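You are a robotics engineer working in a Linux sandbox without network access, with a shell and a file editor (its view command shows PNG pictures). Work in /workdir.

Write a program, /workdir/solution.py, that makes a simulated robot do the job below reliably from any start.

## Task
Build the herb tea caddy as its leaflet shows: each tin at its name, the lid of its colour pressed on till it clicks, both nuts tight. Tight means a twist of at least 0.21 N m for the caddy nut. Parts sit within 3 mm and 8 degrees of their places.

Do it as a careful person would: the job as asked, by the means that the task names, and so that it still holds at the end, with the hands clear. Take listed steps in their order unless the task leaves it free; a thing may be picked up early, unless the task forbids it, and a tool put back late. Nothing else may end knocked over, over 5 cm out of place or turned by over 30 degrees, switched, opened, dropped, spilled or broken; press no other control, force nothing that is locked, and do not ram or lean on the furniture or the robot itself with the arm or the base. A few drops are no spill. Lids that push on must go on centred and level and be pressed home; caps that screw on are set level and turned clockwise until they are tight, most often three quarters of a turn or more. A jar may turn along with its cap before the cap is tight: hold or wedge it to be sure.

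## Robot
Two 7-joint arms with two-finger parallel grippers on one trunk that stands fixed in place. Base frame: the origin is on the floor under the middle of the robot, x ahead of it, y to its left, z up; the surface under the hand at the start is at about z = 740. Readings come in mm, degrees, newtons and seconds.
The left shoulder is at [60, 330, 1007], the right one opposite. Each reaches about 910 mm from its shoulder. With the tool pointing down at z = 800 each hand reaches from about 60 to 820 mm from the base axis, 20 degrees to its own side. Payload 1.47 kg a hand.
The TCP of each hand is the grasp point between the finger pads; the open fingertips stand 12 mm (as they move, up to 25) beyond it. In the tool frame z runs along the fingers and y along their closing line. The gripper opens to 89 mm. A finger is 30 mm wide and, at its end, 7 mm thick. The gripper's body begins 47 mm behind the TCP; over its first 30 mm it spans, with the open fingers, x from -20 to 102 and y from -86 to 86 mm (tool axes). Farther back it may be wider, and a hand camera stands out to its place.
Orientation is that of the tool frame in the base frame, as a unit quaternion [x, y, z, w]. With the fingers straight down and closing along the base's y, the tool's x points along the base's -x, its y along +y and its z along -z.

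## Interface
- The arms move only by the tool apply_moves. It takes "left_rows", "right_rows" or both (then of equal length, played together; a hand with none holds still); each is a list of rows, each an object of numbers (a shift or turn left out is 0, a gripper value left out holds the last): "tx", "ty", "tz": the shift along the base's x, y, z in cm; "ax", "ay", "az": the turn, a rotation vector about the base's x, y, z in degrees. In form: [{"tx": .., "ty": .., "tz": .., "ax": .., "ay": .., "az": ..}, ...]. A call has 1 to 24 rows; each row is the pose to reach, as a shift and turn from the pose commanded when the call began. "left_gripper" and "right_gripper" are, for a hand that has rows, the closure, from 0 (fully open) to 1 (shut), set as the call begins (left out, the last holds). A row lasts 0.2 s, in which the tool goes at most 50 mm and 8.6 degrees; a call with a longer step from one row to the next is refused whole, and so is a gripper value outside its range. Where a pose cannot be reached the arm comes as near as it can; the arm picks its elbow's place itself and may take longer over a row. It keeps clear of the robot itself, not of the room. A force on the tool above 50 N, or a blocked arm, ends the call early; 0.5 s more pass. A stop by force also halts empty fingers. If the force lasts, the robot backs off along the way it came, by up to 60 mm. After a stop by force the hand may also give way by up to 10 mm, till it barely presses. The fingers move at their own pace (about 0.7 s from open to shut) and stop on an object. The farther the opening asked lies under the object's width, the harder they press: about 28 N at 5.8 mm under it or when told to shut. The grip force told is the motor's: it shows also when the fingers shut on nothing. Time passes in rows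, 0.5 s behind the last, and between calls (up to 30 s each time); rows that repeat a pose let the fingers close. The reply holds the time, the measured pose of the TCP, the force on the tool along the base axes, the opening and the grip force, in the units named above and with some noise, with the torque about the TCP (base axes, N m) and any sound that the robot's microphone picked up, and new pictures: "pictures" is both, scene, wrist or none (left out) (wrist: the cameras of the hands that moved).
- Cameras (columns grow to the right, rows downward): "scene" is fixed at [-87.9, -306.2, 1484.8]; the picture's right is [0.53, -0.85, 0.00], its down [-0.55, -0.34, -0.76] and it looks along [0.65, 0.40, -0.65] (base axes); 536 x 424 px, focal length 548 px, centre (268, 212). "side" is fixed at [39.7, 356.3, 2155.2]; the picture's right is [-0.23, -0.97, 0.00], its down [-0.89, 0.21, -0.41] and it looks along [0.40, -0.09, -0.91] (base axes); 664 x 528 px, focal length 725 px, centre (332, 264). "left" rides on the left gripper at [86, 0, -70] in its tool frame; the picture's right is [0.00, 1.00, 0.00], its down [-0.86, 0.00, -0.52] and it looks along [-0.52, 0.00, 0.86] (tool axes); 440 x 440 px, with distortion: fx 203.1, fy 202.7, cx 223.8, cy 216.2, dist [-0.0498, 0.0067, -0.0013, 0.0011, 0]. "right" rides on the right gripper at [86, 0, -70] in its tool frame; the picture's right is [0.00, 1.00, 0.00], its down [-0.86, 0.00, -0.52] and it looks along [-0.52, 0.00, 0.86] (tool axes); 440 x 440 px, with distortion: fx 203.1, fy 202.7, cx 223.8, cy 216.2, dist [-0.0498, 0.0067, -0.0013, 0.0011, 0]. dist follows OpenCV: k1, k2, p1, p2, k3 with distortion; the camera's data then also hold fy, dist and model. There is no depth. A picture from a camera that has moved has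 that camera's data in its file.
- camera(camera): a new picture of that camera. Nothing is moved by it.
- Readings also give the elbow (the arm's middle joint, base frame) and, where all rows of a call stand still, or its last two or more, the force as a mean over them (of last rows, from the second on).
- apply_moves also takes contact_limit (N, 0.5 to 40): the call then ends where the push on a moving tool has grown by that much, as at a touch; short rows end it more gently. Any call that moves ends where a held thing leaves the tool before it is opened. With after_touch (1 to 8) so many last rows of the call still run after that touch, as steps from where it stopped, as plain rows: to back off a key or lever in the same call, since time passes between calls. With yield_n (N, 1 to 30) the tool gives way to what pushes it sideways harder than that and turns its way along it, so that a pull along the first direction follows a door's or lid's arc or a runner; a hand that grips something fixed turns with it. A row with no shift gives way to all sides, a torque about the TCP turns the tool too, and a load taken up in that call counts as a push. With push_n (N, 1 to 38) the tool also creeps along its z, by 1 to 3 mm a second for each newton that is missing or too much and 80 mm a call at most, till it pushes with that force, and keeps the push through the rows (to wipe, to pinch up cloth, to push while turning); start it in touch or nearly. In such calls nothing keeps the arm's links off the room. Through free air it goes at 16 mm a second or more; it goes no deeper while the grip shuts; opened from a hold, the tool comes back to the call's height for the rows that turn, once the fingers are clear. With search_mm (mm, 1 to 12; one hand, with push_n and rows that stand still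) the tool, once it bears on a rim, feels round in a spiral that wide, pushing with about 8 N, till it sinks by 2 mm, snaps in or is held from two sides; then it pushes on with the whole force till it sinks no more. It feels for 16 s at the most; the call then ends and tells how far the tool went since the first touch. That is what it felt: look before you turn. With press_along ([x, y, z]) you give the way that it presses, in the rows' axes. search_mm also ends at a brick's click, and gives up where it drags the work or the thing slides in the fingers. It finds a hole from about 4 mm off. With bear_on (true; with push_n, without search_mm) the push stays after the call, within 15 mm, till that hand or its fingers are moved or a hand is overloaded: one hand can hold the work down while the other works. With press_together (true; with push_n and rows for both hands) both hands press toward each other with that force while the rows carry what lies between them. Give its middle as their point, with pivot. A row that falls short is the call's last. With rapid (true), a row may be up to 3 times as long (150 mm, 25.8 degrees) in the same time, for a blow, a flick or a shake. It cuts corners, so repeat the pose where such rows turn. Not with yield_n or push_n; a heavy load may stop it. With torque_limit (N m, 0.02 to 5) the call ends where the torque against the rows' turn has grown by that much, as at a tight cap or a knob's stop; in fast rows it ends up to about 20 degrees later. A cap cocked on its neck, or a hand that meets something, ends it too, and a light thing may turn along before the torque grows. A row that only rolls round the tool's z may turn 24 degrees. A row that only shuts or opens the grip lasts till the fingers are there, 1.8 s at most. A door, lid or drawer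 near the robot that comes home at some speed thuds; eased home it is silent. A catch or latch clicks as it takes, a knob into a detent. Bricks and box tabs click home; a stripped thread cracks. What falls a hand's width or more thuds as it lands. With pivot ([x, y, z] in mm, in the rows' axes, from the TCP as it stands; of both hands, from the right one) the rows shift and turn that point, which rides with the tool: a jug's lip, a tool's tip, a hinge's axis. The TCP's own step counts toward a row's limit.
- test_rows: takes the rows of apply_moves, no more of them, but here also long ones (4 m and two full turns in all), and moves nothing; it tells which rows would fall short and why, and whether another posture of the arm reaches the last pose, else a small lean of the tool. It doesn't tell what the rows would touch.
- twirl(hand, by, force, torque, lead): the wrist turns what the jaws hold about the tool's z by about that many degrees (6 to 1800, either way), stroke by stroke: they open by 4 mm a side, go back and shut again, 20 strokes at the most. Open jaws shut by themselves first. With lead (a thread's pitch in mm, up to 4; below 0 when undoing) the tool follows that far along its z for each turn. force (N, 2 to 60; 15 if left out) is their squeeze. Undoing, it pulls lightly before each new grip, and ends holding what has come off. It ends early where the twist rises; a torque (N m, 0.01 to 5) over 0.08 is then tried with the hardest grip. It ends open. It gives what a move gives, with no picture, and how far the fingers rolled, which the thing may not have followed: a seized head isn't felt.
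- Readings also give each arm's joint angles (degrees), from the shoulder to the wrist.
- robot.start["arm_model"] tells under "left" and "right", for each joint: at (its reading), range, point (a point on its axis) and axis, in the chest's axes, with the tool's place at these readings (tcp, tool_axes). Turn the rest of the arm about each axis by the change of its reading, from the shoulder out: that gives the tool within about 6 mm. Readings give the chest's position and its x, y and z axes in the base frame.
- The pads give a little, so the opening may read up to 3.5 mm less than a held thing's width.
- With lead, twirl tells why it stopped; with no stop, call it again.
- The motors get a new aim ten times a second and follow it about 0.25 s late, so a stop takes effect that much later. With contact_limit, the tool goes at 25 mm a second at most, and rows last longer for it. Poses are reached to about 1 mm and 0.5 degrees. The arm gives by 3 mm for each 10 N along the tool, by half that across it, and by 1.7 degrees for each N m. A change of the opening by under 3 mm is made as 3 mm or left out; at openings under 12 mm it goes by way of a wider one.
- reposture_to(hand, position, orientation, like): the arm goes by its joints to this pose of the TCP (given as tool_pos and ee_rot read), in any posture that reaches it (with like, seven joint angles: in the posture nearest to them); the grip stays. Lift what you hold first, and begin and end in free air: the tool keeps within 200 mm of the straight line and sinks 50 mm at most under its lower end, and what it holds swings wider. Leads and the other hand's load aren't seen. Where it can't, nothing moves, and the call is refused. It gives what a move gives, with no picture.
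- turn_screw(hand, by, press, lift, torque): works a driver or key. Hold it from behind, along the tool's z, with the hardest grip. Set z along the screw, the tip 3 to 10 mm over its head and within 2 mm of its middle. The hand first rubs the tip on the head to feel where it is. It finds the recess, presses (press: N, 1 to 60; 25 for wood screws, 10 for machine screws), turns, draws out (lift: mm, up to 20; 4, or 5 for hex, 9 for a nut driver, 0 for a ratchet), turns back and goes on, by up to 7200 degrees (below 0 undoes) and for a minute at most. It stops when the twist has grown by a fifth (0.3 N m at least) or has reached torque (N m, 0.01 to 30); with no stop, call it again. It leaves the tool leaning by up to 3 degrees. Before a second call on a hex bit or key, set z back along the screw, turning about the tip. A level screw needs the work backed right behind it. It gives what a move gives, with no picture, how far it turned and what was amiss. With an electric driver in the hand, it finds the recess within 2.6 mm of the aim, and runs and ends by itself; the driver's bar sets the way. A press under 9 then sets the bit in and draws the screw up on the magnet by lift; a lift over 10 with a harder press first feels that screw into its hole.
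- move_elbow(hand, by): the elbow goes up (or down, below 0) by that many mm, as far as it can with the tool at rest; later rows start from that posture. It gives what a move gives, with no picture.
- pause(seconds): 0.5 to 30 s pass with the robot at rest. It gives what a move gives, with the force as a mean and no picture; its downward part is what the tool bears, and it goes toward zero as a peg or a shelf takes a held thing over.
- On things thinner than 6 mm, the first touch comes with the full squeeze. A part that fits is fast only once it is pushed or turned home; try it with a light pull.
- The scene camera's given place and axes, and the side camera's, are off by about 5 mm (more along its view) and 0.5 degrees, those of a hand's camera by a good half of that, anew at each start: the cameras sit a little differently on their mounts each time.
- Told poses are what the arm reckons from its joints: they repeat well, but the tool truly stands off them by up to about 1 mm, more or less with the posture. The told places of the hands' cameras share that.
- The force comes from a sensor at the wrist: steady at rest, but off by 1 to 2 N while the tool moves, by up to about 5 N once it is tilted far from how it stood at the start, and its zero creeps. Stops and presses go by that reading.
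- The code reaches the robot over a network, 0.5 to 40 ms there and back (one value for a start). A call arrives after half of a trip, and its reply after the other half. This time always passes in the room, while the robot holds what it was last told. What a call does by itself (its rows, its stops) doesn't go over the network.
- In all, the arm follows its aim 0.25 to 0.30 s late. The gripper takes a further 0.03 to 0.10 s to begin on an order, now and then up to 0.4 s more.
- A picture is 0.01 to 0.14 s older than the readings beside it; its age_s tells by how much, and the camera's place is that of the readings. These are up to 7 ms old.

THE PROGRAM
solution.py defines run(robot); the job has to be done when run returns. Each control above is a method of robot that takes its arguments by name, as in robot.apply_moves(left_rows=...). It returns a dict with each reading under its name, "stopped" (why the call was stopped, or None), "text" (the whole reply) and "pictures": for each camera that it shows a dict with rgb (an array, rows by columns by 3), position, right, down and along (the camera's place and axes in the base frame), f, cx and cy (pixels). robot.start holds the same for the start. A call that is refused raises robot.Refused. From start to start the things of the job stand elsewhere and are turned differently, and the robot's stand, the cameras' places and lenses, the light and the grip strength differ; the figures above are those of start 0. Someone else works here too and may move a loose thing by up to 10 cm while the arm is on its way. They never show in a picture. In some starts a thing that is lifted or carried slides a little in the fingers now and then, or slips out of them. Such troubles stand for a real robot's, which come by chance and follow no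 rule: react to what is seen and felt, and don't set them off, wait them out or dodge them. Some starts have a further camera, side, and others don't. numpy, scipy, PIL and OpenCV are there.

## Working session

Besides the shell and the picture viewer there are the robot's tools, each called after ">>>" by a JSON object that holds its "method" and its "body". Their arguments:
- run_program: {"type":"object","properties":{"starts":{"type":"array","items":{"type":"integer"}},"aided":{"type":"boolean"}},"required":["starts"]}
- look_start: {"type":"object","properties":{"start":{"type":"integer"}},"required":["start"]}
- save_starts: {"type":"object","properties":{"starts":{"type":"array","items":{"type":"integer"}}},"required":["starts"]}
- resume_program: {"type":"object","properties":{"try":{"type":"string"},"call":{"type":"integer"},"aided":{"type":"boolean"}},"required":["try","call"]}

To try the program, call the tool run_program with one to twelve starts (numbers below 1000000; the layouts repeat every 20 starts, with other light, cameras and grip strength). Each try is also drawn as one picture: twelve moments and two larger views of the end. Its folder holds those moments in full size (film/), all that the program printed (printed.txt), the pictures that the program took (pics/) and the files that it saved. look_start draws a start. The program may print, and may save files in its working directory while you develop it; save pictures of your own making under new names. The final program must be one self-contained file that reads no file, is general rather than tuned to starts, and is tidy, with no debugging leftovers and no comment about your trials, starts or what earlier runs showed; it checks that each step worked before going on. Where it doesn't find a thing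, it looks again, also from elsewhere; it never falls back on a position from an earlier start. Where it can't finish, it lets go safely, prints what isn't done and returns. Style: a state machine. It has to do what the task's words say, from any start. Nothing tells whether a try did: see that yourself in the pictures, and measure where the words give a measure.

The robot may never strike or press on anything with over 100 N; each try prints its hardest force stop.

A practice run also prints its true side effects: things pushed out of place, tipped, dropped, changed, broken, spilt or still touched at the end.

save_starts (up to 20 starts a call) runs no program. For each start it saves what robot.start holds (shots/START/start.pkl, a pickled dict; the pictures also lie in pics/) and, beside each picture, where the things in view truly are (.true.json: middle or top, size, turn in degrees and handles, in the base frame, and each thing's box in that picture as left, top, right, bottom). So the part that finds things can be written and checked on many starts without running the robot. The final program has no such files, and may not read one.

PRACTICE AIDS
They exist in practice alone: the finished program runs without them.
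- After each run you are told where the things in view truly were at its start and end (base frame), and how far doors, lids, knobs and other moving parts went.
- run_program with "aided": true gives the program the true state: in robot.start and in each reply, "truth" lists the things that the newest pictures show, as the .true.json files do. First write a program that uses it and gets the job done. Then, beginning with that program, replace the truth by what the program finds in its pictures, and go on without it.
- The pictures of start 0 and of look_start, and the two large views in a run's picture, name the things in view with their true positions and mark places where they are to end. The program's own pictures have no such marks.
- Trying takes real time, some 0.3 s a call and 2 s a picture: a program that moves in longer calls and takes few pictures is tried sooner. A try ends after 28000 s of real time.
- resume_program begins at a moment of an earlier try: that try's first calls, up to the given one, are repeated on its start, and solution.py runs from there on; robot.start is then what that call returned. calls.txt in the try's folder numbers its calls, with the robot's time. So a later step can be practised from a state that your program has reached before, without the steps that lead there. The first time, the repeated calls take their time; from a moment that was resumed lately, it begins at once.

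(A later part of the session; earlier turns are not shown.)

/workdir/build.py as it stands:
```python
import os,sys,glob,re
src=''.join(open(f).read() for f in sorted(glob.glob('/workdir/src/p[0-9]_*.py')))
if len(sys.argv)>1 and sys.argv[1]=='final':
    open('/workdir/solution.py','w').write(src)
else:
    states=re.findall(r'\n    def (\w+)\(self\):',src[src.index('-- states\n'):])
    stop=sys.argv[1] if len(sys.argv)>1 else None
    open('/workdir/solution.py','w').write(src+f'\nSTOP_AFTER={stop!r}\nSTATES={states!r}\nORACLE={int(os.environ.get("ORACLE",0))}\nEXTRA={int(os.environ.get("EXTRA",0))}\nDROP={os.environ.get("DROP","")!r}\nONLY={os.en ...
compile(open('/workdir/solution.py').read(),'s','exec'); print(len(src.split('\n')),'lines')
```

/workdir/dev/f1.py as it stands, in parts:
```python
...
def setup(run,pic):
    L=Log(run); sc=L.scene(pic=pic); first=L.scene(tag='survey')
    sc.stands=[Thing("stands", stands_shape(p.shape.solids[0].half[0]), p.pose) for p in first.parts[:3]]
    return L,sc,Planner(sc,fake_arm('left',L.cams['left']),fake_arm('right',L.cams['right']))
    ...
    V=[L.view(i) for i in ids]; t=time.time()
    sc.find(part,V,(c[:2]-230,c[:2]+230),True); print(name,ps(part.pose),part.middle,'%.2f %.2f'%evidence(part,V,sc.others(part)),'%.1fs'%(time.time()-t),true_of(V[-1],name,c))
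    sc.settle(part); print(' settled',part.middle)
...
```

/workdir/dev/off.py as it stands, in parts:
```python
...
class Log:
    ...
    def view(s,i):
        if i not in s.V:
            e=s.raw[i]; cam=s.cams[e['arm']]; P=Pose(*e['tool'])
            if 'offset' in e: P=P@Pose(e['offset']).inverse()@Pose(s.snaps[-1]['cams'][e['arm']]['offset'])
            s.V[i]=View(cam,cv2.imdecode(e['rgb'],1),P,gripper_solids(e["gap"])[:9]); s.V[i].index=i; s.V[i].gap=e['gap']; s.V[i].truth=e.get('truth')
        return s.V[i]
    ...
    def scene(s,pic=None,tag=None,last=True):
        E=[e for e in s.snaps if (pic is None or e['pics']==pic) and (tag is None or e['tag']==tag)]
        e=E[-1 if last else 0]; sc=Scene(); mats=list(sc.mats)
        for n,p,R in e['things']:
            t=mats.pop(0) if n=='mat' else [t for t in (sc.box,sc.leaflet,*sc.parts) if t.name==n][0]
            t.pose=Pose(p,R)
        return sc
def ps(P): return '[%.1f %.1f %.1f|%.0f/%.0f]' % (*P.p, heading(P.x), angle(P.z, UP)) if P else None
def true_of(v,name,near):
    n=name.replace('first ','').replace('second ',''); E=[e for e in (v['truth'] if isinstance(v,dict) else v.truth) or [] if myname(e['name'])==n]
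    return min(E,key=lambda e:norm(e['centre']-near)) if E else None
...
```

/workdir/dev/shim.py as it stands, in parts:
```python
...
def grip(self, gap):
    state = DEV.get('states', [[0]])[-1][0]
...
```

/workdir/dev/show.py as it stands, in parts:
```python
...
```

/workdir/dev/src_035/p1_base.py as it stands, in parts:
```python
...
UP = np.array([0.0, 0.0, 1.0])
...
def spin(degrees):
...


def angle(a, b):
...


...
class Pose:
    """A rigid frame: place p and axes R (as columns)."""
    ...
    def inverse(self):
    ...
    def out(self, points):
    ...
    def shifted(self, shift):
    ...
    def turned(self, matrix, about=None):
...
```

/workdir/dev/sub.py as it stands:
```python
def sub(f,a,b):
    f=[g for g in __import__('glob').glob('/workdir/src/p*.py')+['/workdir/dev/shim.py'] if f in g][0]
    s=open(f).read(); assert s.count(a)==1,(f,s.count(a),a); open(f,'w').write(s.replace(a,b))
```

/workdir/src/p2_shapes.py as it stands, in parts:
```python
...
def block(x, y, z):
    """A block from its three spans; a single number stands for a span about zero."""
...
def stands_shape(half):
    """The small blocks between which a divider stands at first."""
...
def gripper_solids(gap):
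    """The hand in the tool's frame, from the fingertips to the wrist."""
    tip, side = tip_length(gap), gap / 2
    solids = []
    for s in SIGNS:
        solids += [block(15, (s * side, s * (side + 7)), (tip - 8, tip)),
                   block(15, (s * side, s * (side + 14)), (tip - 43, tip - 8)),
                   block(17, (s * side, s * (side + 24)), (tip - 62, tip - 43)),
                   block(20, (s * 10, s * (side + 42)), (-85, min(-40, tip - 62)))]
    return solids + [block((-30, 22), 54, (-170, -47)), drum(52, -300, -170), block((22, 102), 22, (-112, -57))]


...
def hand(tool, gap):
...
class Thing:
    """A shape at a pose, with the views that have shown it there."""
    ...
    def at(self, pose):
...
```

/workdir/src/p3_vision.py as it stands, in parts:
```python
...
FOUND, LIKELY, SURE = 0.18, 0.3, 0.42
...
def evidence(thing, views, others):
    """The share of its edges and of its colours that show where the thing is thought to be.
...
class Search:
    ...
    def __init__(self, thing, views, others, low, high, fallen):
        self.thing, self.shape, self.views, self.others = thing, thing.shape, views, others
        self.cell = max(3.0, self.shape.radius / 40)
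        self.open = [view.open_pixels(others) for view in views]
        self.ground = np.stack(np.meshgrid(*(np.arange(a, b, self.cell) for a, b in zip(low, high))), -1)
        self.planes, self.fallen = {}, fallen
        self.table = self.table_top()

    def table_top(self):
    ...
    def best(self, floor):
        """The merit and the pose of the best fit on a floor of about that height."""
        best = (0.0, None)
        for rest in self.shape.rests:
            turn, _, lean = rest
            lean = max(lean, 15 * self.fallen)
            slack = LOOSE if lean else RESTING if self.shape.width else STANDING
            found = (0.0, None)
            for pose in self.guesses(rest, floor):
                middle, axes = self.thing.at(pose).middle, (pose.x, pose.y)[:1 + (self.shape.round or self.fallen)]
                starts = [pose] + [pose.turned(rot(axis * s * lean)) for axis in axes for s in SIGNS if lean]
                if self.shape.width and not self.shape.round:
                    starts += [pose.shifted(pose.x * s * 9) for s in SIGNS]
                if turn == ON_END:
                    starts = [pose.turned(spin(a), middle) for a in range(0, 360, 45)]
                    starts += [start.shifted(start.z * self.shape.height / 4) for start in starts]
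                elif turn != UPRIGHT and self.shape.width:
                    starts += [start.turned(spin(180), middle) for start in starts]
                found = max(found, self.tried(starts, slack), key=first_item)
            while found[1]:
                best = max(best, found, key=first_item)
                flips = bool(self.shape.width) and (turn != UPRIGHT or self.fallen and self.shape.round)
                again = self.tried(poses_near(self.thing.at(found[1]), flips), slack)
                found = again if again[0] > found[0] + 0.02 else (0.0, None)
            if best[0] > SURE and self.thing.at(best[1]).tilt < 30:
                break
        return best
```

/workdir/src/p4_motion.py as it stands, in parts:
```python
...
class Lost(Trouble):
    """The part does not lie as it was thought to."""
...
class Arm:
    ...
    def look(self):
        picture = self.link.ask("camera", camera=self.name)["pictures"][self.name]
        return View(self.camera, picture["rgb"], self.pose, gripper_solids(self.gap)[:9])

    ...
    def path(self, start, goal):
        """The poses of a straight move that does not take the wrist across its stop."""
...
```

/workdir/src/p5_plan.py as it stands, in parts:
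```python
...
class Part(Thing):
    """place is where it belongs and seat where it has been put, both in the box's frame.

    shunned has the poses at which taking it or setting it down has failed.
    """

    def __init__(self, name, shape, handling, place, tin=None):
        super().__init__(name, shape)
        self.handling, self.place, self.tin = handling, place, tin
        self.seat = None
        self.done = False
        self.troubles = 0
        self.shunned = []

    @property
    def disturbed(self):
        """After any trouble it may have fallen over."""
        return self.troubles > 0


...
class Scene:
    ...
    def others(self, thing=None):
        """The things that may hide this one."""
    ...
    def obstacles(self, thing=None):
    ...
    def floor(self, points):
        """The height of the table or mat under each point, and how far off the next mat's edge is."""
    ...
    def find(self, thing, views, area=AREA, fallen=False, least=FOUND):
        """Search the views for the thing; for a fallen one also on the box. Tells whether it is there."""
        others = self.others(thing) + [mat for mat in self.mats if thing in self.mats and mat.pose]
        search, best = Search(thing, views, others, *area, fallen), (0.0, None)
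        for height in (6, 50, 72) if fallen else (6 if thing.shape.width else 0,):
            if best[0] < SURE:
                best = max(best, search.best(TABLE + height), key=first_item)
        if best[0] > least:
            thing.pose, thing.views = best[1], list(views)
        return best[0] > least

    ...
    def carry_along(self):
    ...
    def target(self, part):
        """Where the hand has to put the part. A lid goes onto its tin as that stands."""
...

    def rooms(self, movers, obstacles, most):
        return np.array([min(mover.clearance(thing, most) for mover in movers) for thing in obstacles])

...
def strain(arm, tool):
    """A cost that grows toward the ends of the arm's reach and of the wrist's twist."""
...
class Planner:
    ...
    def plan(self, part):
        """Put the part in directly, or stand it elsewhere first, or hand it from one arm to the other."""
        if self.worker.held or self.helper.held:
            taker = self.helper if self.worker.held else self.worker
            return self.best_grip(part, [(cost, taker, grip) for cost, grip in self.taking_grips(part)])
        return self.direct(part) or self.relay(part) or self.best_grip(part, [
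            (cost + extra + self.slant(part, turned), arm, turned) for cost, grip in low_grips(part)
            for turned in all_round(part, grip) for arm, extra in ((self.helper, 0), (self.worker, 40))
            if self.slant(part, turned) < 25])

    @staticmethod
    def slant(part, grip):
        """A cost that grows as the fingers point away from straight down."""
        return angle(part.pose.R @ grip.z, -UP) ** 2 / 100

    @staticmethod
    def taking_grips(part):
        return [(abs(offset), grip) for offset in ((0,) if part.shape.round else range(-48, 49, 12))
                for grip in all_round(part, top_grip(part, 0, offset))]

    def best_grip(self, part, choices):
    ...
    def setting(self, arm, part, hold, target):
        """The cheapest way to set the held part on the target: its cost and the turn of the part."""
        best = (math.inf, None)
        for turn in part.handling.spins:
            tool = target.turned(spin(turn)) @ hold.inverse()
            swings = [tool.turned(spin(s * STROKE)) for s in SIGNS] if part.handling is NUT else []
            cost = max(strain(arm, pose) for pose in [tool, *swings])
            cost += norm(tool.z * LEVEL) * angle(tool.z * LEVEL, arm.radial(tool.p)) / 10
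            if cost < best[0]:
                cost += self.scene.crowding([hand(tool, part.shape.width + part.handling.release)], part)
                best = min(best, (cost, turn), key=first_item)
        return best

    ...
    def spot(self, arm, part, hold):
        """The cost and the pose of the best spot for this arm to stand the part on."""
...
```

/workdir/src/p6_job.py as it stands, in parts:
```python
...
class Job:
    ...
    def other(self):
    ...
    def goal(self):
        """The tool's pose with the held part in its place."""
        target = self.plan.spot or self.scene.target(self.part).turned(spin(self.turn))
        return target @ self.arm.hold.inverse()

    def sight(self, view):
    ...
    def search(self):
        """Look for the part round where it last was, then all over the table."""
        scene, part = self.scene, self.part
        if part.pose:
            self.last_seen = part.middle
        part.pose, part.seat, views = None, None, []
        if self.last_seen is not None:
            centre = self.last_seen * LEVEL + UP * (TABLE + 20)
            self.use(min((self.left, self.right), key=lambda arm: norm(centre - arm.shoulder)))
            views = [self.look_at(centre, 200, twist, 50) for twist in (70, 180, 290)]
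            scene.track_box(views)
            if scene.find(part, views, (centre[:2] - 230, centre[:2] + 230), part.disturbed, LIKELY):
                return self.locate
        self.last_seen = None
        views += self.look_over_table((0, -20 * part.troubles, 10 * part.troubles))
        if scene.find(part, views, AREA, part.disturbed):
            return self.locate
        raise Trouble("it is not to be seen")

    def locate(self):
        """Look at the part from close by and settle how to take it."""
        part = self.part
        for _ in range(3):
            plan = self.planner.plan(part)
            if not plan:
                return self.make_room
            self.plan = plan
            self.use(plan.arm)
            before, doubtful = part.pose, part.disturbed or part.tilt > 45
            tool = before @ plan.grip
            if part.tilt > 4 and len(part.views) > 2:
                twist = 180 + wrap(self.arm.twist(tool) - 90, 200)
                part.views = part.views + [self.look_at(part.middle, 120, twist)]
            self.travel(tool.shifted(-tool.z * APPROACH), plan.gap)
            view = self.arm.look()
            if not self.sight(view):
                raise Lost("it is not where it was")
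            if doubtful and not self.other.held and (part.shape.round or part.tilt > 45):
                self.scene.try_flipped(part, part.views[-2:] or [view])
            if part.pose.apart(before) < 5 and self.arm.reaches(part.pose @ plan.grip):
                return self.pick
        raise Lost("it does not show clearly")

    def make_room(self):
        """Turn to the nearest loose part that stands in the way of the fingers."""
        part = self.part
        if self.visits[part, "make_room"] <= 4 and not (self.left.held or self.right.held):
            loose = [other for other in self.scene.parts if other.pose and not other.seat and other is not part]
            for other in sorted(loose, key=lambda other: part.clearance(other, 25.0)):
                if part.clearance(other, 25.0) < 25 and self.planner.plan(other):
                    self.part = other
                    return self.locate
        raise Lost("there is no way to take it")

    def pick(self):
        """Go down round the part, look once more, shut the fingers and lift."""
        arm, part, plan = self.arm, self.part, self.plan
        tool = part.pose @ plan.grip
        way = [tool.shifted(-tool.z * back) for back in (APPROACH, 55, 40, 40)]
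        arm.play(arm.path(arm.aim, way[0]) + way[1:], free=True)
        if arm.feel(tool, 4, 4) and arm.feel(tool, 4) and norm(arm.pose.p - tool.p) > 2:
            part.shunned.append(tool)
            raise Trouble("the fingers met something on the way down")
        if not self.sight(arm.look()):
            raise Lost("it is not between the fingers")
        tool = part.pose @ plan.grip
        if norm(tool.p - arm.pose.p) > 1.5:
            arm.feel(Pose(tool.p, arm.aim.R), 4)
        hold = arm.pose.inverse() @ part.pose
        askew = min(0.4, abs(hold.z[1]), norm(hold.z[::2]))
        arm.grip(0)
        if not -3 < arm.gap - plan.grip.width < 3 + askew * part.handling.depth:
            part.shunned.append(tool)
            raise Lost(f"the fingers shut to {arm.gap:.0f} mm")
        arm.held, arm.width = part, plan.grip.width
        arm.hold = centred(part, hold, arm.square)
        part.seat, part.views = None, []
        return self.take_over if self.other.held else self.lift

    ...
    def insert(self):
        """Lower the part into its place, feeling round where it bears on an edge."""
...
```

```bash
cd /workdir && W=200 ./lg 038_start116 'LOCATE: long' 75
```

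```text
LOCATE: long divider  (t 59)
plan long divider left tool [589.0 511.9 792.3|91.3/5.2] tw252 slack181 pitch5 gap15 spot None 0.2s
#35 l n22 {gr0.83} -> [597.8 416.5 879.0|21.6/3.5] F[-0.3, -0.1, 0.0] T0.00 g14.8/0 
#36 l n11 {gr0.83} -> [582.7 511.8 861.6|91.4/5.0] F[-0.2, -0.1, 0.1] T0.00 g14.8/0 
refit long divider v15(15) ok e0.77 c0.92 d[ 0.   0.2 -0. ] r[ 0.  -0.1 -0. ] -> [590.7 512.1 785.6|91.3/0.3]
true long divider d[-0.2  0.2  0.3] tilt0(0) yaw0.3 
refit long divider v15(1) ok e0.76 c0.89 d[ 0.   0.2 -0. ] r[-0. -0. -0.] -> [590.8 512.4 785.8|91.2/0.3]
true long divider d[-0.2  0.4  0.5] tilt0(0) yaw0.2 
PICK: long divider  (t 97)
#38 l n4  -> [585.6 512.1 832.9|91.3/5.0] F[-0.2, 0.1, 0.1] T0.00 g14.8/0 
#39 l n11 {cl4} -> [589.9 512.9 796.4|91.4/5.5] F[-0.7, -0.1, 0.8] T0.01 g14.8/0 row 11 TOUCH
#40 l n2 {cl4} -> [589.0 512.4 795.7|91.5/5.8] F[-0.6, 0.2, 0.5] T0.01 g14.8/0 row 2 TOUCH
!!TROUBLE the fingers met something on the way down
long divider: the fingers met something on the way down
RECOVER: long divider  (t 103)
#41 l n4  -> [579.8 512.2 886.2|91.5/5.4] F[-0.3, 0.0, 0.0] T-0.01 g14.8/0 
CHOOSE: long divider  (t 104)
LOCATE: long divider  (t 104)
plan long divider left tool [589.1 512.3 792.5|-88.8/5.2] tw72 slack181 pitch5 gap15 spot None 0.1s
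#42 l n22 {gr0.83} -> [582.7 511.6 873.3|-61.1/5.4] F[-0.4, -0.3, 0.3] T0.00 g14.8/0 
#43 l n7 {gr0.83} -> [582.6 511.6 862.5|-88.7/5.0] F[-0.2, -0.2, 0.3] T0.00 g14.8/0 
refit long divider v16(16) ok e0.74 c0.94 d[-0.  -0.3 -0.3] r[-0.1 -0.2  0. ] -> [590.7 512.1 785.5|91.3/0.4]
true long divider d[-0.1  0.1  0.2] tilt0(0) yaw0.3 
refit long divider v16(1) ok e0.74 c0.93 d[-0.1 -0.1 -0. ] r[-0.   0.   0.1] -> [590.7 512.0 785.7|91.4/0.4]
true long divider d[-0.2 -0.   0.4] tilt0(0) yaw0.4 
PICK: long divider  (t 112)
#45 l n4  -> [585.2 512.2 832.1|-88.7/5.3] F[0.1, -0.2, 0.2] T0.00 g14.8/0 
#46 l n11 {cl4} -> [589.2 511.8 795.6|-88.7/5.4] F[-0.4, 0.4, 0.6] T0.00 g14.8/0 row 11 TOUCH
#47 l n2 {cl4} -> [589.3 511.9 795.4|-88.8/5.7] F[-0.7, 0.0, 0.6] T0.00 g14.8/0 row 2 TOUCH
!!TROUBLE the fingers met something on the way down
long divider: the fingers met something on the way down
RECOVER: long divider  (t 117)
#48 l n4  -> [579.3 511.9 886.5|-88.8/5.3] F[-0.1, 0.1, 0.2] T0.00 g14.8/0 
CHOOSE: long divider  (t 119)
LOCATE: long divider  (t 119)
plan long divider left tool [589.0 511.9 792.4|91.4/5.4] tw252 slack182 pitch5 gap15 spot None 0.2s
#49 l n22 {gr0.83} -> [582.0 511.8 873.5|64.1/5.4] F[-0.1, -0.1, -0.1] T0.00 g14.8/0 
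#50 l n7 {gr0.83} -> [582.4 511.2 861.7|91.4/5.3] F[-0.1, 0.1, 0.1] T0.00 g14.8/0 
refit long divider v17(17) ok e0.76 c0.94 d[ 0.1  0.1 -0.2] r[ 0.  -3.1 -0.1] -> [590.8 512.1 785.4|91.3/3.5]
true long divider d[0.9 0.1 0.2] tilt4(0) yaw0.3 
refit long divider v17(1) ok e0.87 c0.92 d[ 0.3  0.2 -0. ] r[ 0.  -0.   0.2] -> [591.1 512.2 785.7|91.5/3.5]
true long divider d[1.2 0.3 0.5] tilt4(0) yaw0.5 
PICK: long divider  (t 126)
#52 l n4  -> [583.0 512.4 831.9|91.4/8.4] F[-0.1, -0.1, 0.1] T0.00 g14.8/0 
#53 l n11 {cl4} -> [589.6 512.5 793.3|91.3/8.7] F[-1.0, -0.2, 2.2] T-0.03 g14.8/0 
refit long divider v18(18) ok e0.59 c0.84 d[-0.2 -0.2 -0.2] r[ 0.1 -0.1 -0.2] -> [590.8 512.1 785.6|91.3/3.6]
true long divider d[1.  0.1 0.4] tilt4(0) yaw0.3 
refit long divider v18(1) ok e0.59 c0.80 d[ 0.4  0.  -0. ] r[-0.  -0.   0.3] -> [591.2 512.1 785.9|91.5/3.6]
true long divider d[1.3 0.2 0.7] tilt4(0) yaw0.5 
#55 l n2 {gr1.0} -> [586.8 512.6 792.3|91.2/7.9] F[-4.4, -0.3, 3.6] T-0.11 g8.6/27 
LIFT: long divider  (t 132)
#56 l n2  -> [587.0 512.6 792.3|91.2/7.8] F[-1.6, 0.6, -10.0] T-0.02 g8.6/28 
#57 l n2  -> [588.7 512.3 792.4|91.2/7.9] F[-4.5, -1.5, -0.1] T-0.05 g8.6/28 
#58 l n2 {gr0.83} -> [588.9 512.6 792.8|91.2/8.0] F[0.0, 0.3, 0.4] T-0.01 g15.2/0 
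#59 l n7  -> [579.2 512.3 861.7|91.1/8.8] F[-0.3, 0.2, 0.0] T-0.01 g15.2/0 
!!TROUBLE it does not come free
long divider: it does not come free
RECOVER: long divider  (t 137)
#60 l n2  -> [575.8 511.4 886.8|91.1/8.8] F[-0.2, 0.0, -0.2] T-0.01 g15.2/0 
CHOOSE: long divider  (t 138)
LOCATE: long divider  (t 138)
plan long divider left tool [587.2 511.8 791.4|-88.8/12.9] tw72 slack213 pitch5 gap20 spot None 0.1s
#61 l n22 {gr0.77} -> [571.6 511.5 875.2|-61.6/12.3] F[-0.1, -0.2, 0.3] T0.00 g19.9/0 
#62 l n7 {gr0.77} -> [571.7 511.5 859.5|-88.8/12.9] F[-0.3, 0.0, 0.2] T0.00 g19.9/0 
refit long divider v19(1) ok e0.64 c0.91 d[ 3.4  0.2 -0. ] r[-0.   0.   0.1] -> [593.2 512.1 785.9|91.4/7.9]
true long divider d[2.7 0.2 0.8] tilt8(0) yaw0.4 MISS
PICK: long divider  (t 145)
#64 l n4  -> [581.9 512.0 830.7|-88.8/12.9] F[0.0, -0.1, 0.3] T0.00 g19.9/0 
#65 l n10 {cl4} -> [590.9 512.4 792.5|-88.8/12.9] F[-0.1, 0.1, 0.3] T-0.01 g19.9/0 
refit long divider v20(1) ok e0.68 c0.79 d[-0.3  0.2 -0. ] r[ 0.  -0.   0.1] -> [592.9 512.3 785.9|91.4/7.9]
true long divider d[2.4 0.4 0.8] tilt8(0) yaw0.4 MISS
#67 l n2 {gr1.0} -> [587.8 512.4 792.1|-88.7/11.9] F[-5.0, -0.3, 2.4] T-0.10 g9.8/28 
LIFT: long divider  (t 150)
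#68 l n2  -> [587.9 512.4 792.2|-88.7/11.9] F[-1.6, 2.0, -7.6] T0.03 g9.8/28 
#69 l n2  -> [587.9 512.3 792.3|-88.7/11.9] F[-6.3, 0.3, 0.8] T0.06 g9.8/28 
```

```bash
cd /workdir && W=170 ./lg 038_start130 'AIM: second' 400 | grep -v "^true\|^#\|^refit box" | head -120
```

```text
AIM: second cross divider  (t 180)
!!TROUBLE the second cross divider left the fingers
second cross divider: the second cross divider left the fingers
RECOVER: second cross divider  (t 181)
SEARCH: second cross divider  (t 183)
find second cross divider e0.81 c0.94 [644.7 499.9 752.9|-89.5/124.5] 4s
LOCATE: second cross divider  (t 198)
plan second cross divider left tool [659.8 493.2 775.3|90.5/0.1] tw255 slack98 pitch125 gap56 spot None 0.3s
refit second cross divider v29(5) ok e0.75 c0.92 d[ 0.1 -0.  -0.4] r[-0.  -0.7 -0.1] -> [644.9 499.9 752.5|-89.6/125.2]
refit second cross divider v29(1) ok e0.74 c0.91 d[ 0.   0.4 -0. ] r[-0. -0. -0.] -> [644.9 500.3 752.3|-89.7/125.2]
flip? second cross divider as is e0.81 c0.94 flipped e0.76 c0.94 
PICK: second cross divider  (t 211)
refit second cross divider v30(6) ok e0.77 c0.88 d[ 0.1 -0.2 -0.5] r[-0.6 -0.6  0.1] -> [645.0 500.1 751.8|-89.5/125.7]
refit second cross divider v30(1) ok e0.69 c0.83 d[ 0.5  0.3 -0. ] r[0.  0.  0.1] -> [645.5 500.4 752.8|-89.5/125.7]
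LIFT: second cross divider  (t 217)
CARRY: second cross divider  (t 220)
HOLD_OUT: second cross divider  (t 220)
refit second cross divider v31(1) ok e0.74 c0.89 d[-0.6  0.7  2. ] r[-2.2 -0.4  0.2] -> [645.9 499.3 821.1|-89.7/128.0]
!!TROUBLE the second cross divider left the fingers
second cross divider: the second cross divider left the fingers
RECOVER: second cross divider  (t 230)
SEARCH: second cross divider  (t 232)
find second cross divider e0.56 c0.94 [571.2 -79.8 771.2|3.4/6.7] 1s
LOCATE: second cross divider  (t 243)
plan second cross divider NONE
MAKE_ROOM: second cross divider  (t 243)
plan purple lid NONE
plan green lid left tool [514.2 -50.4 775.6|-59.9/0.6] tw160 slack127 pitch0 gap69 spot [708.0 356.2 754.0|180.0/0.0] 1.3s
LOCATE: green lid  (t 243)
plan green lid left tool [514.2 -50.4 775.6|-59.9/0.6] tw160 slack127 pitch0 gap69 spot [708.0 356.2 754.0|180.0/0.0] 1.4s
refit green lid v35(15) ok e0.64 c0.54 d[ 0.  -0.  -0.1] r[-0.2 -0.7  0. ] -> [514.1 -50.6 763.8|0.1/0.8]
refit green lid v35(1) ok e0.62 c0.54 d[0.2 0.  0. ] r[ 0. -0.  0.] -> [514.3 -50.5 763.3|0.1/0.8]
PICK: green lid  (t 262)
refit green lid v36(16) ok e0.45 c0.42 d[-0.2  0.   0.5] r[ 0.2  0.7 -0. ] -> [514.1 -50.5 763.8|0.1/0.6]
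refit green lid v36(1) ok e0.43 c0.41 d[-0.7  0.9  0. ] r[ 0.  0. -0.] -> [513.5 -49.6 763.3|0.1/0.6]
LIFT: green lid  (t 268)
!!TROUBLE the green lid left the fingers
green lid: the green lid left the fingers
RECOVER: green lid  (t 271)
SEARCH: green lid  (t 273)
find green lid e0.84 c0.89 [513.9 -43.1 765.0|-0.4/1.0] 1s
LOCATE: green lid  (t 291)
plan green lid left tool [513.8 -43.0 776.7|-45.5/1.0] tw174 slack136 pitch0 gap69 spot [708.0 356.2 754.0|180.0/0.0] 0.7s
refit green lid v40(4) ok e0.34 c0.80 d[-0.1 -0.4 -0.6] r[-2.1  1.7 -0.1] -> [513.9 -43.5 764.4|-0.5/3.0]
refit green lid v40(1) ok e0.77 c0.80 d[-0.5 -0.9  0. ] r[ 0.   0.1 -0. ] -> [513.4 -44.5 764.3|-0.5/3.0]
flip? green lid as is e0.67 c0.86 flipped e0.65 c0.86 
PICK: green lid  (t 306)
refit green lid v41(5) ok e0.45 c0.58 d[ 0.3  0.5 -0.5] r[-0.5  1.1 -0.1] -> [513.7 -43.9 763.7|-0.6/3.9]
refit green lid v41(1) ok e0.50 c0.59 d[ 0.5 -1.2 -0. ] r[-0.1 -0.1  0. ] -> [514.2 -45.1 764.6|-0.6/3.9]
LIFT: green lid  (t 312)
CARRY: green lid  (t 315)
AIM: green lid  (t 315)
refit green lid v42(1) ok e0.61 c0.78 d[-0.7  0.   0.9] r[ 0.  -1.8  0. ] -> [707.4 356.5 823.8|179.9/1.5]
SET_DOWN: green lid  (t 319)
refit green lid v43(1) ok e0.79 c0.78 d[-1.  -0.5 -0. ] r[-0.  0.  0.] -> [707.0 355.7 754.0|180.0/0.0]
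CHOOSE: green lid  (t 326)
LOCATE: second cross divider  (t 326)
plan second cross divider NONE
MAKE_ROOM: second cross divider  (t 326)
plan purple lid NONE
plan purple tin left tool [657.9 -43.9 797.2|-0.4/0.2] tw212 slack13 pitch0 gap66 spot [626.7 394.9 800.0|180.0/0.0] 1.8s
LOCATE: purple tin  (t 326)
plan purple tin left tool [657.9 -43.9 797.2|-0.4/0.2] tw212 slack13 pitch0 gap66 spot [626.7 394.9 800.0|180.0/0.0] 1.8s
refit purple tin v44(15) ok e0.70 c0.82 d[ 0.3 -0.2 -0.3] r[-0.1  0.3  0. ] -> [658.2 -44.1 809.6|-0.4/0.3]
refit purple tin v44(1) ok e0.77 c0.78 d[-0.  -0.2 -0. ] r[ 0. -0. -0.] -> [658.2 -44.4 809.1|-0.4/0.3]
PICK: purple tin  (t 341)
refit purple tin v45(16) ok e0.57 c0.72 d[-0.1  0.3  0.8] r[-0.2  0.1  0. ] -> [658.1 -44.1 809.9|-0.4/0.4]
refit purple tin v45(1) ok e0.45 c0.73 d[-1.2 -0.3  0. ] r[ 0.  0. -0.] -> [656.9 -44.4 809.1|-0.4/0.4]
LIFT: purple tin  (t 348)
CARRY: purple tin  (t 350)
AIM: purple tin  (t 350)
refit purple tin v46(1) ok e0.68 c0.84 d[ 0.4  0.2 -0.3] r[-0. -0. -0.] -> [627.0 394.8 869.6|-180.0/0.1]
SET_DOWN: purple tin  (t 354)
refit purple tin v47(1) ok e0.79 c0.79 d[ 0.6  0.3 -0. ] r[0. 0. 0.] -> [627.3 395.2 800.0|-180.0/0.0]
CHOOSE: purple tin  (t 362)
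LOCATE: second cross divider  (t 362)
plan second cross divider NONE
MAKE_ROOM: second cross divider  (t 362)
plan purple lid left tool [591.7 -50.6 775.7|-89.7/0.6] tw126 slack68 pitch0 gap69 spot [548.0 116.2 754.0|105.0/0.0] 1.8s
LOCATE: purple lid  (t 362)
plan purple lid left tool [591.7 -50.6 775.7|-89.7/0.6] tw126 slack68 pitch0 gap69 spot [548.0 116.2 754.0|105.0/0.0] 1.9s
refit purple lid v48(15) ok e0.25 c0.83 d[0.1 0.1 0. ] r[-0.6 -0.5  0. ] -> [591.8 -50.7 764.0|0.3/1.4]
refit purple lid v48(1) ok e0.83 c0.95 d[ 1.6 -0.4  0. ] r[ 0. -0.  0.] -> [593.4 -51.1 763.6|0.3/1.4]
PICK: purple lid  (t 374)
refit purple lid v49(16) ok e0.59 c0.83 d[-1.5  0.4  0.3] r[ 0.1 -0.5  0. ] -> [592.0 -50.7 763.9|0.3/1.6]
refit purple lid v49(1) ok e0.80 c0.84 d[0.5 0.2 0. ] r[-0.  0. -0.] -> [592.4 -50.5 763.7|0.3/1.6]
LIFT: purple lid  (t 380)
CARRY: purple lid  (t 383)
AIM: purple lid  (t 383)
refit purple lid v50(1) ok e0.62 c0.82 d[ 0.1  0.1 -5.8] r[-0.  -2.6 -0. ] -> [547.2 115.9 829.3|105.0/2.7]
refit purple lid v51(1) ok e0.65 c0.82 d[ 0.2 -0.  -0.3] r[ 0.  -0.4  0. ] -> [547.9 115.9 824.2|104.9/0.4]
SET_DOWN: purple lid  (t 388)
!!TROUBLE something is in the way on the spot
purple lid: something is in the way on the spot
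RECOVER: purple lid  (t 393)
CARRY: purple lid  (t 395)
SET_ASIDE: purple lid  (t 395)
!!TROUBLE there is no room to set it down
purple lid: there is no room to set it down
RECOVER: purple lid  (t 395)
SET_ASIDE: purple lid  (t 396)
!!TROUBLE there is no room to set it down
purple lid: there is no room to set it down
RECOVER: purple lid  (t 396)
CARRY: purple lid  (t 397)
SET_ASIDE: purple lid  (t 397)
!!TROUBLE there is no room to set it down
purple lid: there is no room to set it down
RECOVER: purple lid  (t 397)
SET_ASIDE: purple lid  (t 398)
!!TROUBLE there is no room to set it down
purple lid: there is no room to set it down
RECOVER: purple lid  (t 398)
CARRY: purple lid  (t 400)
SET_ASIDE: purple lid  (t 400)
!!TROUBLE there is no room to set it down
purple lid: there is no room to set it down
RECOVER: purple lid  (t 400)
SET_ASIDE: purple lid  (t 401)
!!TROUBLE there is no room to set it down
```

```bash
cd /workdir && export OMP_NUM_THREADS=1 && W=190 ./lg 038_start130 'LOCATE: purple lid' 42; S=400 Z=2 C=4 NOPLAIN=1 python dev/show.py 038_start130 48 49 50 51; cp /tmp/a.png /tmp/b.png; S=440 Z=1 C=2 NOPLAIN=1 python dev/show.py 038_start116 15 18; python -c "
import cv2,numpy as np
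a,b=cv2.imread('/tmp/a.png'),cv2.imread('/tmp/b.png'); a=np.pad(a,((0,0),(0,b.shape[1]-a.shape[1]),(0,0))); cv2.imwrite('/tmp/a.png',np.vstack([b,a]))"
```

```text
LOCATE: purple lid  (t 362)
plan purple lid left tool [591.7 -50.6 775.7|-89.7/0.6] tw126 slack68 pitch0 gap69 spot [548.0 116.2 754.0|105.0/0.0] 1.9s
#175 l n18 {gr0.22} -> [591.8 -50.2 845.2|-89.7/0.6] F[-0.1, -0.1, 0.1] T0.01 g69.6/0 
refit purple lid v48(15) ok e0.25 c0.83 d[0.1 0.1 0. ] r[-0.6 -0.5  0. ] -> [591.8 -50.7 764.0|0.3/1.4]
true purple lid d[-1.1 -0.8  1. ] tilt1(0) yaw0.0 
refit purple lid v48(1) ok e0.83 c0.95 d[ 1.6 -0.4  0. ] r[ 0. -0.  0.] -> [593.4 -51.1 763.6|0.3/1.4]
true purple lid d[ 0.5 -1.2  0.6] tilt1(0) yaw0.0 
PICK: purple lid  (t 374)
#177 l n4  -> [593.4 -49.6 814.8|-89.6/1.1] F[-0.3, 0.2, 0.3] T0.02 g69.3/0 
#178 l n10 {cl4} -> [593.6 -50.9 774.9|-89.6/1.1] F[-0.2, 0.2, 0.2] T0.01 g69.6/0 
refit purple lid v49(16) ok e0.59 c0.83 d[-1.5  0.4  0.3] r[ 0.1 -0.5  0. ] -> [592.0 -50.7 763.9|0.3/1.6]
true purple lid d[-0.9 -0.8  0.9] tilt2(0) yaw0.0 
refit purple lid v49(1) ok e0.80 c0.84 d[0.5 0.2 0. ] r[-0.  0. -0.] -> [592.4 -50.5 763.7|0.3/1.6]
true purple lid d[-0.4 -0.6  0.7] tilt2(0) yaw0.0 
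#180 l n1 {cl4} -> [592.1 -50.3 774.9|-89.6/1.1] F[-0.3, 0.3, 0.2] T0.01 g69.3/0 
#181 l n2 {gr1.0} -> [592.1 -50.4 775.2|-89.6/1.1] F[-0.1, 0.3, 0.3] T0.01 g48.7/28 
LIFT: purple lid  (t 380)
#182 l n2  -> [592.0 -50.4 780.0|-89.6/1.1] F[-0.2, 0.3, -0.1] T0.01 g48.7/27 
#183 l n7  -> [592.6 -50.0 845.5|-89.6/1.1] F[-0.1, 0.0, -0.1] T0.01 g48.7/27 
CARRY: purple lid  (t 383)
AIM: purple lid  (t 383)
#184 l n10  -> [547.3 115.9 834.8|-75.0/0.2] F[-0.5, 0.3, -0.2] T0.02 g48.7/28 
refit purple lid v50(1) ok e0.62 c0.82 d[ 0.1  0.1 -5.8] r[-0.  -2.6 -0. ] -> [547.2 115.9 829.3|105.0/2.7]
true purple lid d[-0.9  0.2 -0.7] tilt2(1) yaw0.0 
#186 l n6  -> [547.8 116.4 829.3|-75.0/2.6] F[-0.1, 0.0, 0.2] T0.01 g48.7/27 
refit purple lid v51(1) ok e0.65 c0.82 d[ 0.2 -0.  -0.3] r[ 0.  -0.4  0. ] -> [547.9 115.9 824.2|104.9/0.4]
true purple lid d[-0.2 -0.  -0.8] tilt-2(2) yaw0.0 
SET_DOWN: purple lid  (t 388)
#188 l n3  -> [548.1 116.6 784.3|-75.0/2.8] F[-0.3, 0.0, 0.2] T0.02 g48.7/27 
#189 l n15 {cl3} -> [548.1 116.4 764.8|-75.0/2.8] F[-0.3, -0.1, 0.9] T0.01 g48.7/27 row 9 TOUCH
#190 l n8 {cl3} -> [547.9 116.6 764.8|-75.0/2.8] F[-0.6, 0.1, 0.6] T0.03 g48.7/28 row 3 TOUCH
#191 l n8 {cl3} -> [547.9 116.6 764.8|-75.0/2.8] F[-0.1, 0.0, 0.2] T0.02 g48.7/27 row 3 TOUCH
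!!TROUBLE something is in the way on the spot
purple lid: something is in the way on the spot
RECOVER: purple lid  (t 393)
#192 l n4  -> [548.4 117.0 849.2|-75.0/3.1] F[0.0, 0.0, 0.2] T0.02 g48.7/27 
CARRY: purple lid  (t 395)
SET_ASIDE: purple lid  (t 395)
!!TROUBLE there is no room to set it down
purple lid: there is no room to set it down
RECOVER: purple lid  (t 395)
#193 l n2  -> [548.3 117.1 849.2|-75.0/3.1] F[-0.1, 0.0, 0.1] T0.01 g48.7/28 
```

View /tmp/a.png

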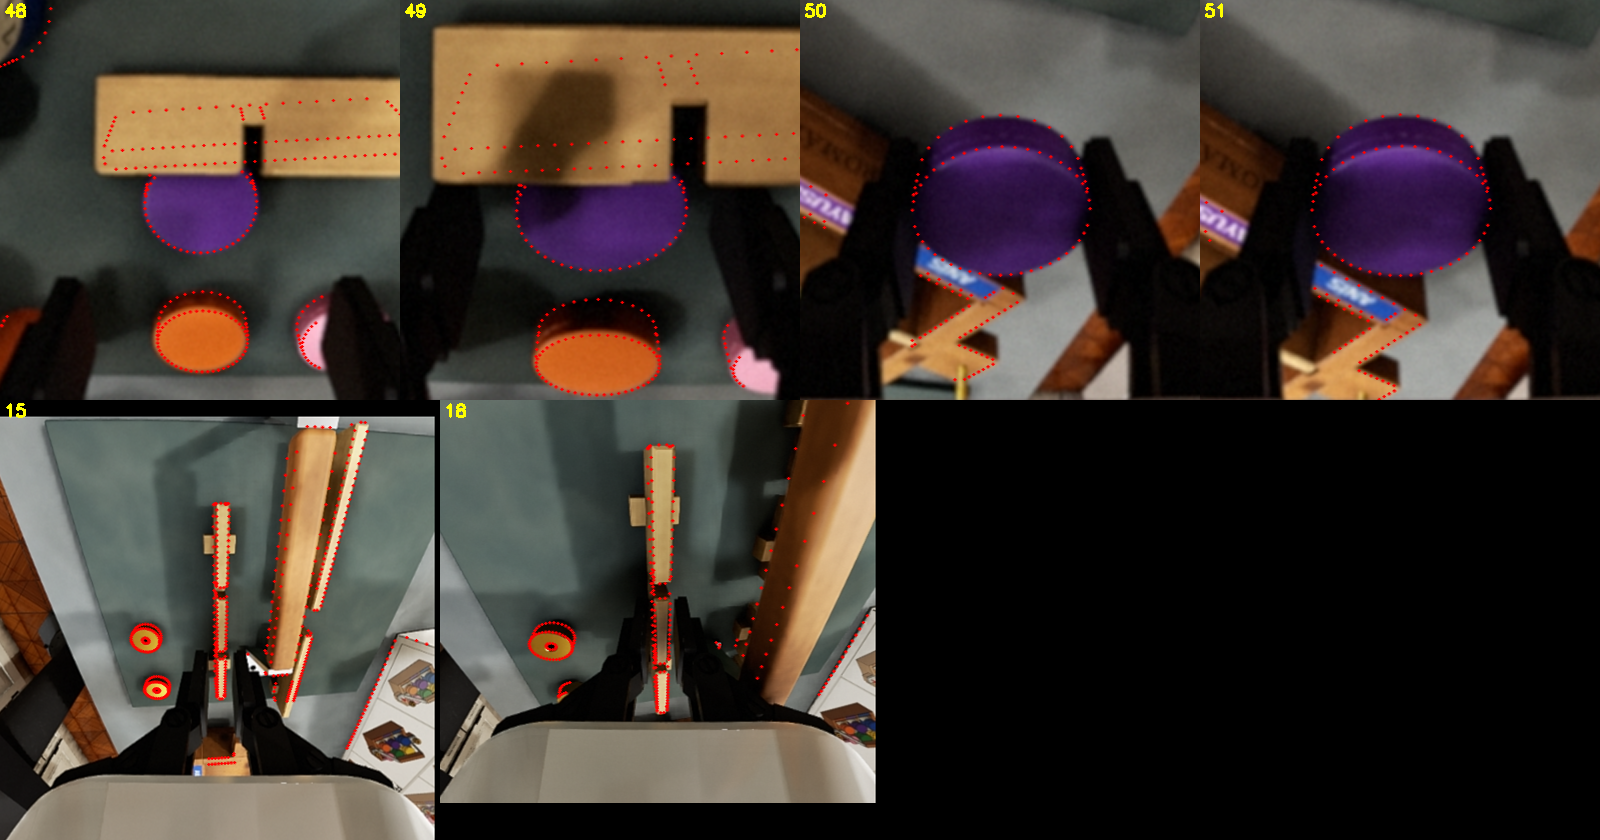

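```bash
cd /workdir && export OMP_NUM_THREADS=1 && cat > /tmp/t.py <<'E'
exec(open('/workdir/dev/f1.py').read())
import os
runs=sorted(os.path.basename(r) for r in glob.glob('runs/03[5-7]*'))[int(sys.argv[1])::2]
for run in runs:
    L=Log(run); out=[]; first=L.scene(tag='survey')
    for i,e in L.raw.items():
        if e['state'][0]!='pick' or e['held']: continue
        sc=L.scene(pic=i-1); sc.stands=[Thing("stands", stands_shape(p.shape.solids[0].half[0]), p.pose) for p in first.parts[:3]]
        part=[p for p in sc.parts if p.name==e['state'][1]][0]; tool=Pose(*e['tool'])
        obs=[o for o in sc.obstacles(part) if o.name not in('table','mat','stands')]
        r=sc.rooms([hand(tool,e['gap']),hand(tool.shifted(-tool.z*30),e['gap']),hand(tool,part.shape.width)],obs,8.)
        if r.min()<6: out.append('%s:%s %.1f g%.0f'%(part.name,obs[r.argmin()].name,r.min(),e['gap']-part.shape.width))
    print(run[4:],' | '.join(out),flush=True)
E
python /tmp/t.py 0 > /tmp/o0 & python /tmp/t.py 1 > /tmp/o1; wait; cat /tmp/o0 /tmp/o1; grep -c "met something on" runs/03[5-7]*/printed.txt | grep -v ":0"
```

```text
start101 
start104 
start108 
start100 
start105 
start109 
start112 
start114 
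start116 
start118 
start130 handle:blue lid 2.3 g16
start103 
start106 
start111 
start102 
start107 first cross divider:handle 3.8 g12
start110 
start113 
start115 
start117 
start119 
runs/035_start106/printed.txt:3
runs/037_start116/printed.txt:3
runs/037_start117/printed.txt:3
```

```bash
cd /workdir && export OMP_NUM_THREADS=1 && cat > /tmp/e.py <<'E'
import sys; sys.path.insert(0,'dev')
from sub import sub
sub('p2','''                   block(17, (s * side, s * (side + 24)), (tip - 62, tip - 43)),
''','''                   block(17, (s * side, s * (side + 24)), (tip - 52, tip - 43)),
                   block(17, (s * side, s * (side + 33)), (tip - 65, tip - 52)),
''')
sub('p4','gripper_solids(self.gap)[:9]','gripper_solids(self.gap)[:-2]')
# disturbed
sub('p5','''    shunned has the poses at which taking it or setting it down has failed.
''','''    shunned has the poses at which taking it or setting it down has failed. A part that had to be
    searched for after a trouble is disturbed: it may have fallen over.
''')
sub('p5','''        self.done = False
        self.troubles = 0
        self.shunned = []

    @property
    def disturbed(self):
        """After any trouble it may have fallen over."""
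        return self.troubles > 0
''','''        self.done = self.disturbed = False
        self.troubles = 0
        self.shunned = []
''')
sub('p6','''        part.pose, part.seat, views = None, None, []
''','''        part.pose, part.seat, part.disturbed, views = None, None, part.troubles > 0, []
''')
# placing
sub('p5','''    def rooms(self, movers, obstacles, most):
''','''    def placing(self, part, hold, target):
        """The tool's pose with the part on the target, or a little over it if the fingertips come down first."""
        tool = target @ hold.inverse()
        short = self.floor(target.p[None])[0][0] + 1 - hand(tool, part.shape.width).bottom
        return tool.shifted(UP * np.clip(short, 0, 7))

    def rooms(self, movers, obstacles, most):
''')
sub('p5','''            tool = target.turned(spin(turn)) @ hold.inverse()
            swings''','''            tool = upright.turned(spin(turn), target.p)
            swings''')
sub('p5','''        best = (math.inf, None)
        for turn in part.handling.spins:
''','''        upright, best = self.scene.placing(part, hold, target), (math.inf, None)
        drop = (upright @ hold).p[2] - target.p[2]
        for turn in part.handling.spins:
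''')
sub('p5','''            cost = max(strain(arm, pose) for pose in [tool, *swings])
''','''            cost = 20 * drop + max(strain(arm, pose) for pose in [tool, *swings])
''')
sub('p6','''        return target @ self.arm.hold.inverse()
''','''        return self.scene.placing(self.part, self.arm.hold, target)
''')
# make room
sub('p6','''            plan = self.planner.plan(part)
            if not plan:
                return self.make_room
            self.plan = plan
''','''            plan = self.plan = self.planner.plan(part)
            if self.visits[part, "make_room"] < 5 and self.planner.blocker(part, plan):
                return self.make_room
            if not plan:
                raise Lost("there is no way to take it")
''')
s=open('src/p6_job.py').read()
a=s.index('    def make_room(self):'); b=s.index('    def pick(self):')
open('src/p6_job.py','w').write(s[:a]+'''    def make_room(self):
        """Turn to the loose part that stands in the way of the fingers, to set it aside."""
        self.part = self.planner.blocker(self.part, self.plan)
        return self.locate

'''+s[b:])
sub('p5','''    @staticmethod
    def slant(part, grip):
''','''    def blocker(self, part, plan):
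        """A loose part that can be taken, and that leaves the fingers too little room at the next part."""
        if part is not self.scene.next_part or self.worker.held or self.helper.held:
            return None
        needs, least = (hand(part.pose @ plan.grip, plan.gap), 2.5) if plan else (part, 30.0)
        loose = [other for other in self.scene.parts if other.pose and not other.seat and other is not part]
        rooms = self.scene.rooms([needs], loose, least)
        return next((loose[k] for k in np.argsort(rooms) if rooms[k] < least and self.plan(loose[k])), None)

    @staticmethod
    def slant(part, grip):
''')
sub('p3','''            if best[0] > SURE and self.thing.at(best[1]).tilt < 30:
''','''            if best[0] > SURE and self.thing.at(best[1]).tilt < 30 and (self.shape.round or not self.fallen):
''')
E
python /tmp/e.py; sed -i 's/gripper_solids(e\["gap"\])\[:9\]/gripper_solids(e["gap"])[:-2]/' dev/off.py; python build.py; cat > /tmp/t.py <<'E'
exec(open('/workdir/dev/f1.py').read())
for run,k in (('037_start116',0),('036_start107',1),('036_start107',2)):
    L,sc,pl=setup(run,14)
    for p in sc.parts[:k]: p.done=True; p.seat=p.place; sc.carry_along()
    d=sc.parts[k]; q=pl.plan(d); print(d.name, q and (q.arm.name,q.grip.p,angle(q.grip.z,-UP),q.gap,q.cost,q.spot and q.spot.p)); b=pl.blocker(d,q); print(b and b.name)
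L,sc,pl=setup('038_start130',34); part=sc.parts[2]; c=np.array([570,-80,750.]); part.pose=None
for p in sc.parts[:2]: p.done=True; p.seat=p.place
V=[L.view(i) for i in (32,33,34)]; t=time.time()
sc.find(part,V,(c[:2]-230,c[:2]+230),True,LIKELY); print(ps(part.pose),part.middle,'%.2f %.2f'%evidence(part,V,sc.others(part)),'%.1fs'%(time.time()-t),true_of(V[-1],part.name,c))
q=pl.plan(part); print(q, pl.blocker(part,q))
E
python /tmp/t.py
```

```text
2132 lines
long divider ('left', array([-57. ,   0. ,   6.8]), 0.0, 28.0, np.float64(66.79054244910387), None)
None
first cross divider ('left', array([-2.9,  1.8, 14.6]), 9.42535111269241, 15.0, np.float64(112.62421706469655), None)
handle
second cross divider ('left', array([-2.9,  0. , 14.7]), 8.0, 28.0, np.float64(18.49708595512137), None)
None
[571.1 -79.8 771.2|3/7] [571.2 -81.9 753.1] 0.56 0.94 4.6s {'name': 'cross divider', 'centre': [571.0, -64.0, 767.0], 'size': [119.0, 8.0, 37.0], 'yaw': 4.0, 'tilt': 90, 'foot_top_z': [763.0, 771.0]}
Plan(arm=<__main__.Arm object at 0x7f87b8515370>, grip=<__main__.Grip object at 0x7f87b821d430>, gap=15.0, cost=148.0398215891366, spot=<__main__.Pose object at 0x7f87b821d2b0>) None
```

```bash
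cd /workdir && export OMP_NUM_THREADS=1 && cat > /tmp/e.py <<'E'
import sys; sys.path.insert(0,'dev')
from sub import sub
sub('p3','''            if best[0] > SURE and self.thing.at(best[1]).tilt < 30 and (self.shape.round or not self.fallen):
''','''            if best[0] > self.enough and self.thing.at(best[1]).tilt < 30:
''')
sub('p3','''        self.planes, self.fallen = {}, fallen
''','''        self.planes, self.fallen = {}, fallen
        self.enough = 1.5 * SURE if fallen else SURE
''')
sub('p5','''        """Search the views for the thing; for a fallen one also on the box. Tells whether it is there."""''','''        """Search the views for the thing; for a fallen one also on other things. Tells whether it is there."""''')
sub('p5','''        for height in (6, 50, 72) if fallen else (6 if thing.shape.width else 0,):
            if best[0] < SURE:
''','''        for height in (6, 23, 50, 72) if fallen else (6 if thing.shape.width else 0,):
            if best[0] < search.enough:
''')
E
python /tmp/e.py; python build.py; python /tmp/t.py | tail -2; ls dev
```

```text
2133 lines
[571.1 -83.4 768.3|3/89] [570.  -65.1 768. ] 0.90 0.80 8.4s {'name': 'cross divider', 'centre': [571.0, -64.0, 767.0], 'size': [119.0, 8.0, 37.0], 'yaw': 4.0, 'tilt': 90, 'foot_top_z': [763.0, 771.0]}
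Plan(arm=<__main__.Arm object at 0x7f82f43dd150>, grip=<__main__.Grip object at 0x7f82f3e44530>, gap=np.float64(56.5), cost=np.float64(21.254244896058243), spot=None) None
all1.pkl
all10.pkl
all13.pkl
all16.pkl
all18.pkl
all19.pkl
all2.pkl
all3.pkl
all5.pkl
all6.pkl
all8.pkl
all9.pkl
chk.py
e1.py
e10.py
e11.py
e2.py
e3.py
e4.py
e5.py
e6.py
e7.py
e8.py
e9.py
f1.py
f2.py
f3.py
fing.py
found1.pkl
found10.pkl
found13.pkl
found16.pkl
found18.pkl
found19.pkl
found2.pkl
found3.pkl
found5.pkl
found6.pkl
found8.pkl
found9.pkl
h1.py
h2.py
h3.py
inhand.py
ins.py
m1.py
m2.py
m3.py
m4.py
m5.py
m6.py
m7.py
m8.py
n1.py
n2.py
off.py
pairs.py
raw.py
res.py
shim.py
show.py
src_022
src_029
src_035
sub.py
t1.py
t2.py
t3.py
times.py
x1.py
x2.py
x3.py
x4.py
x5.py
xarm.py
xlib.py
```

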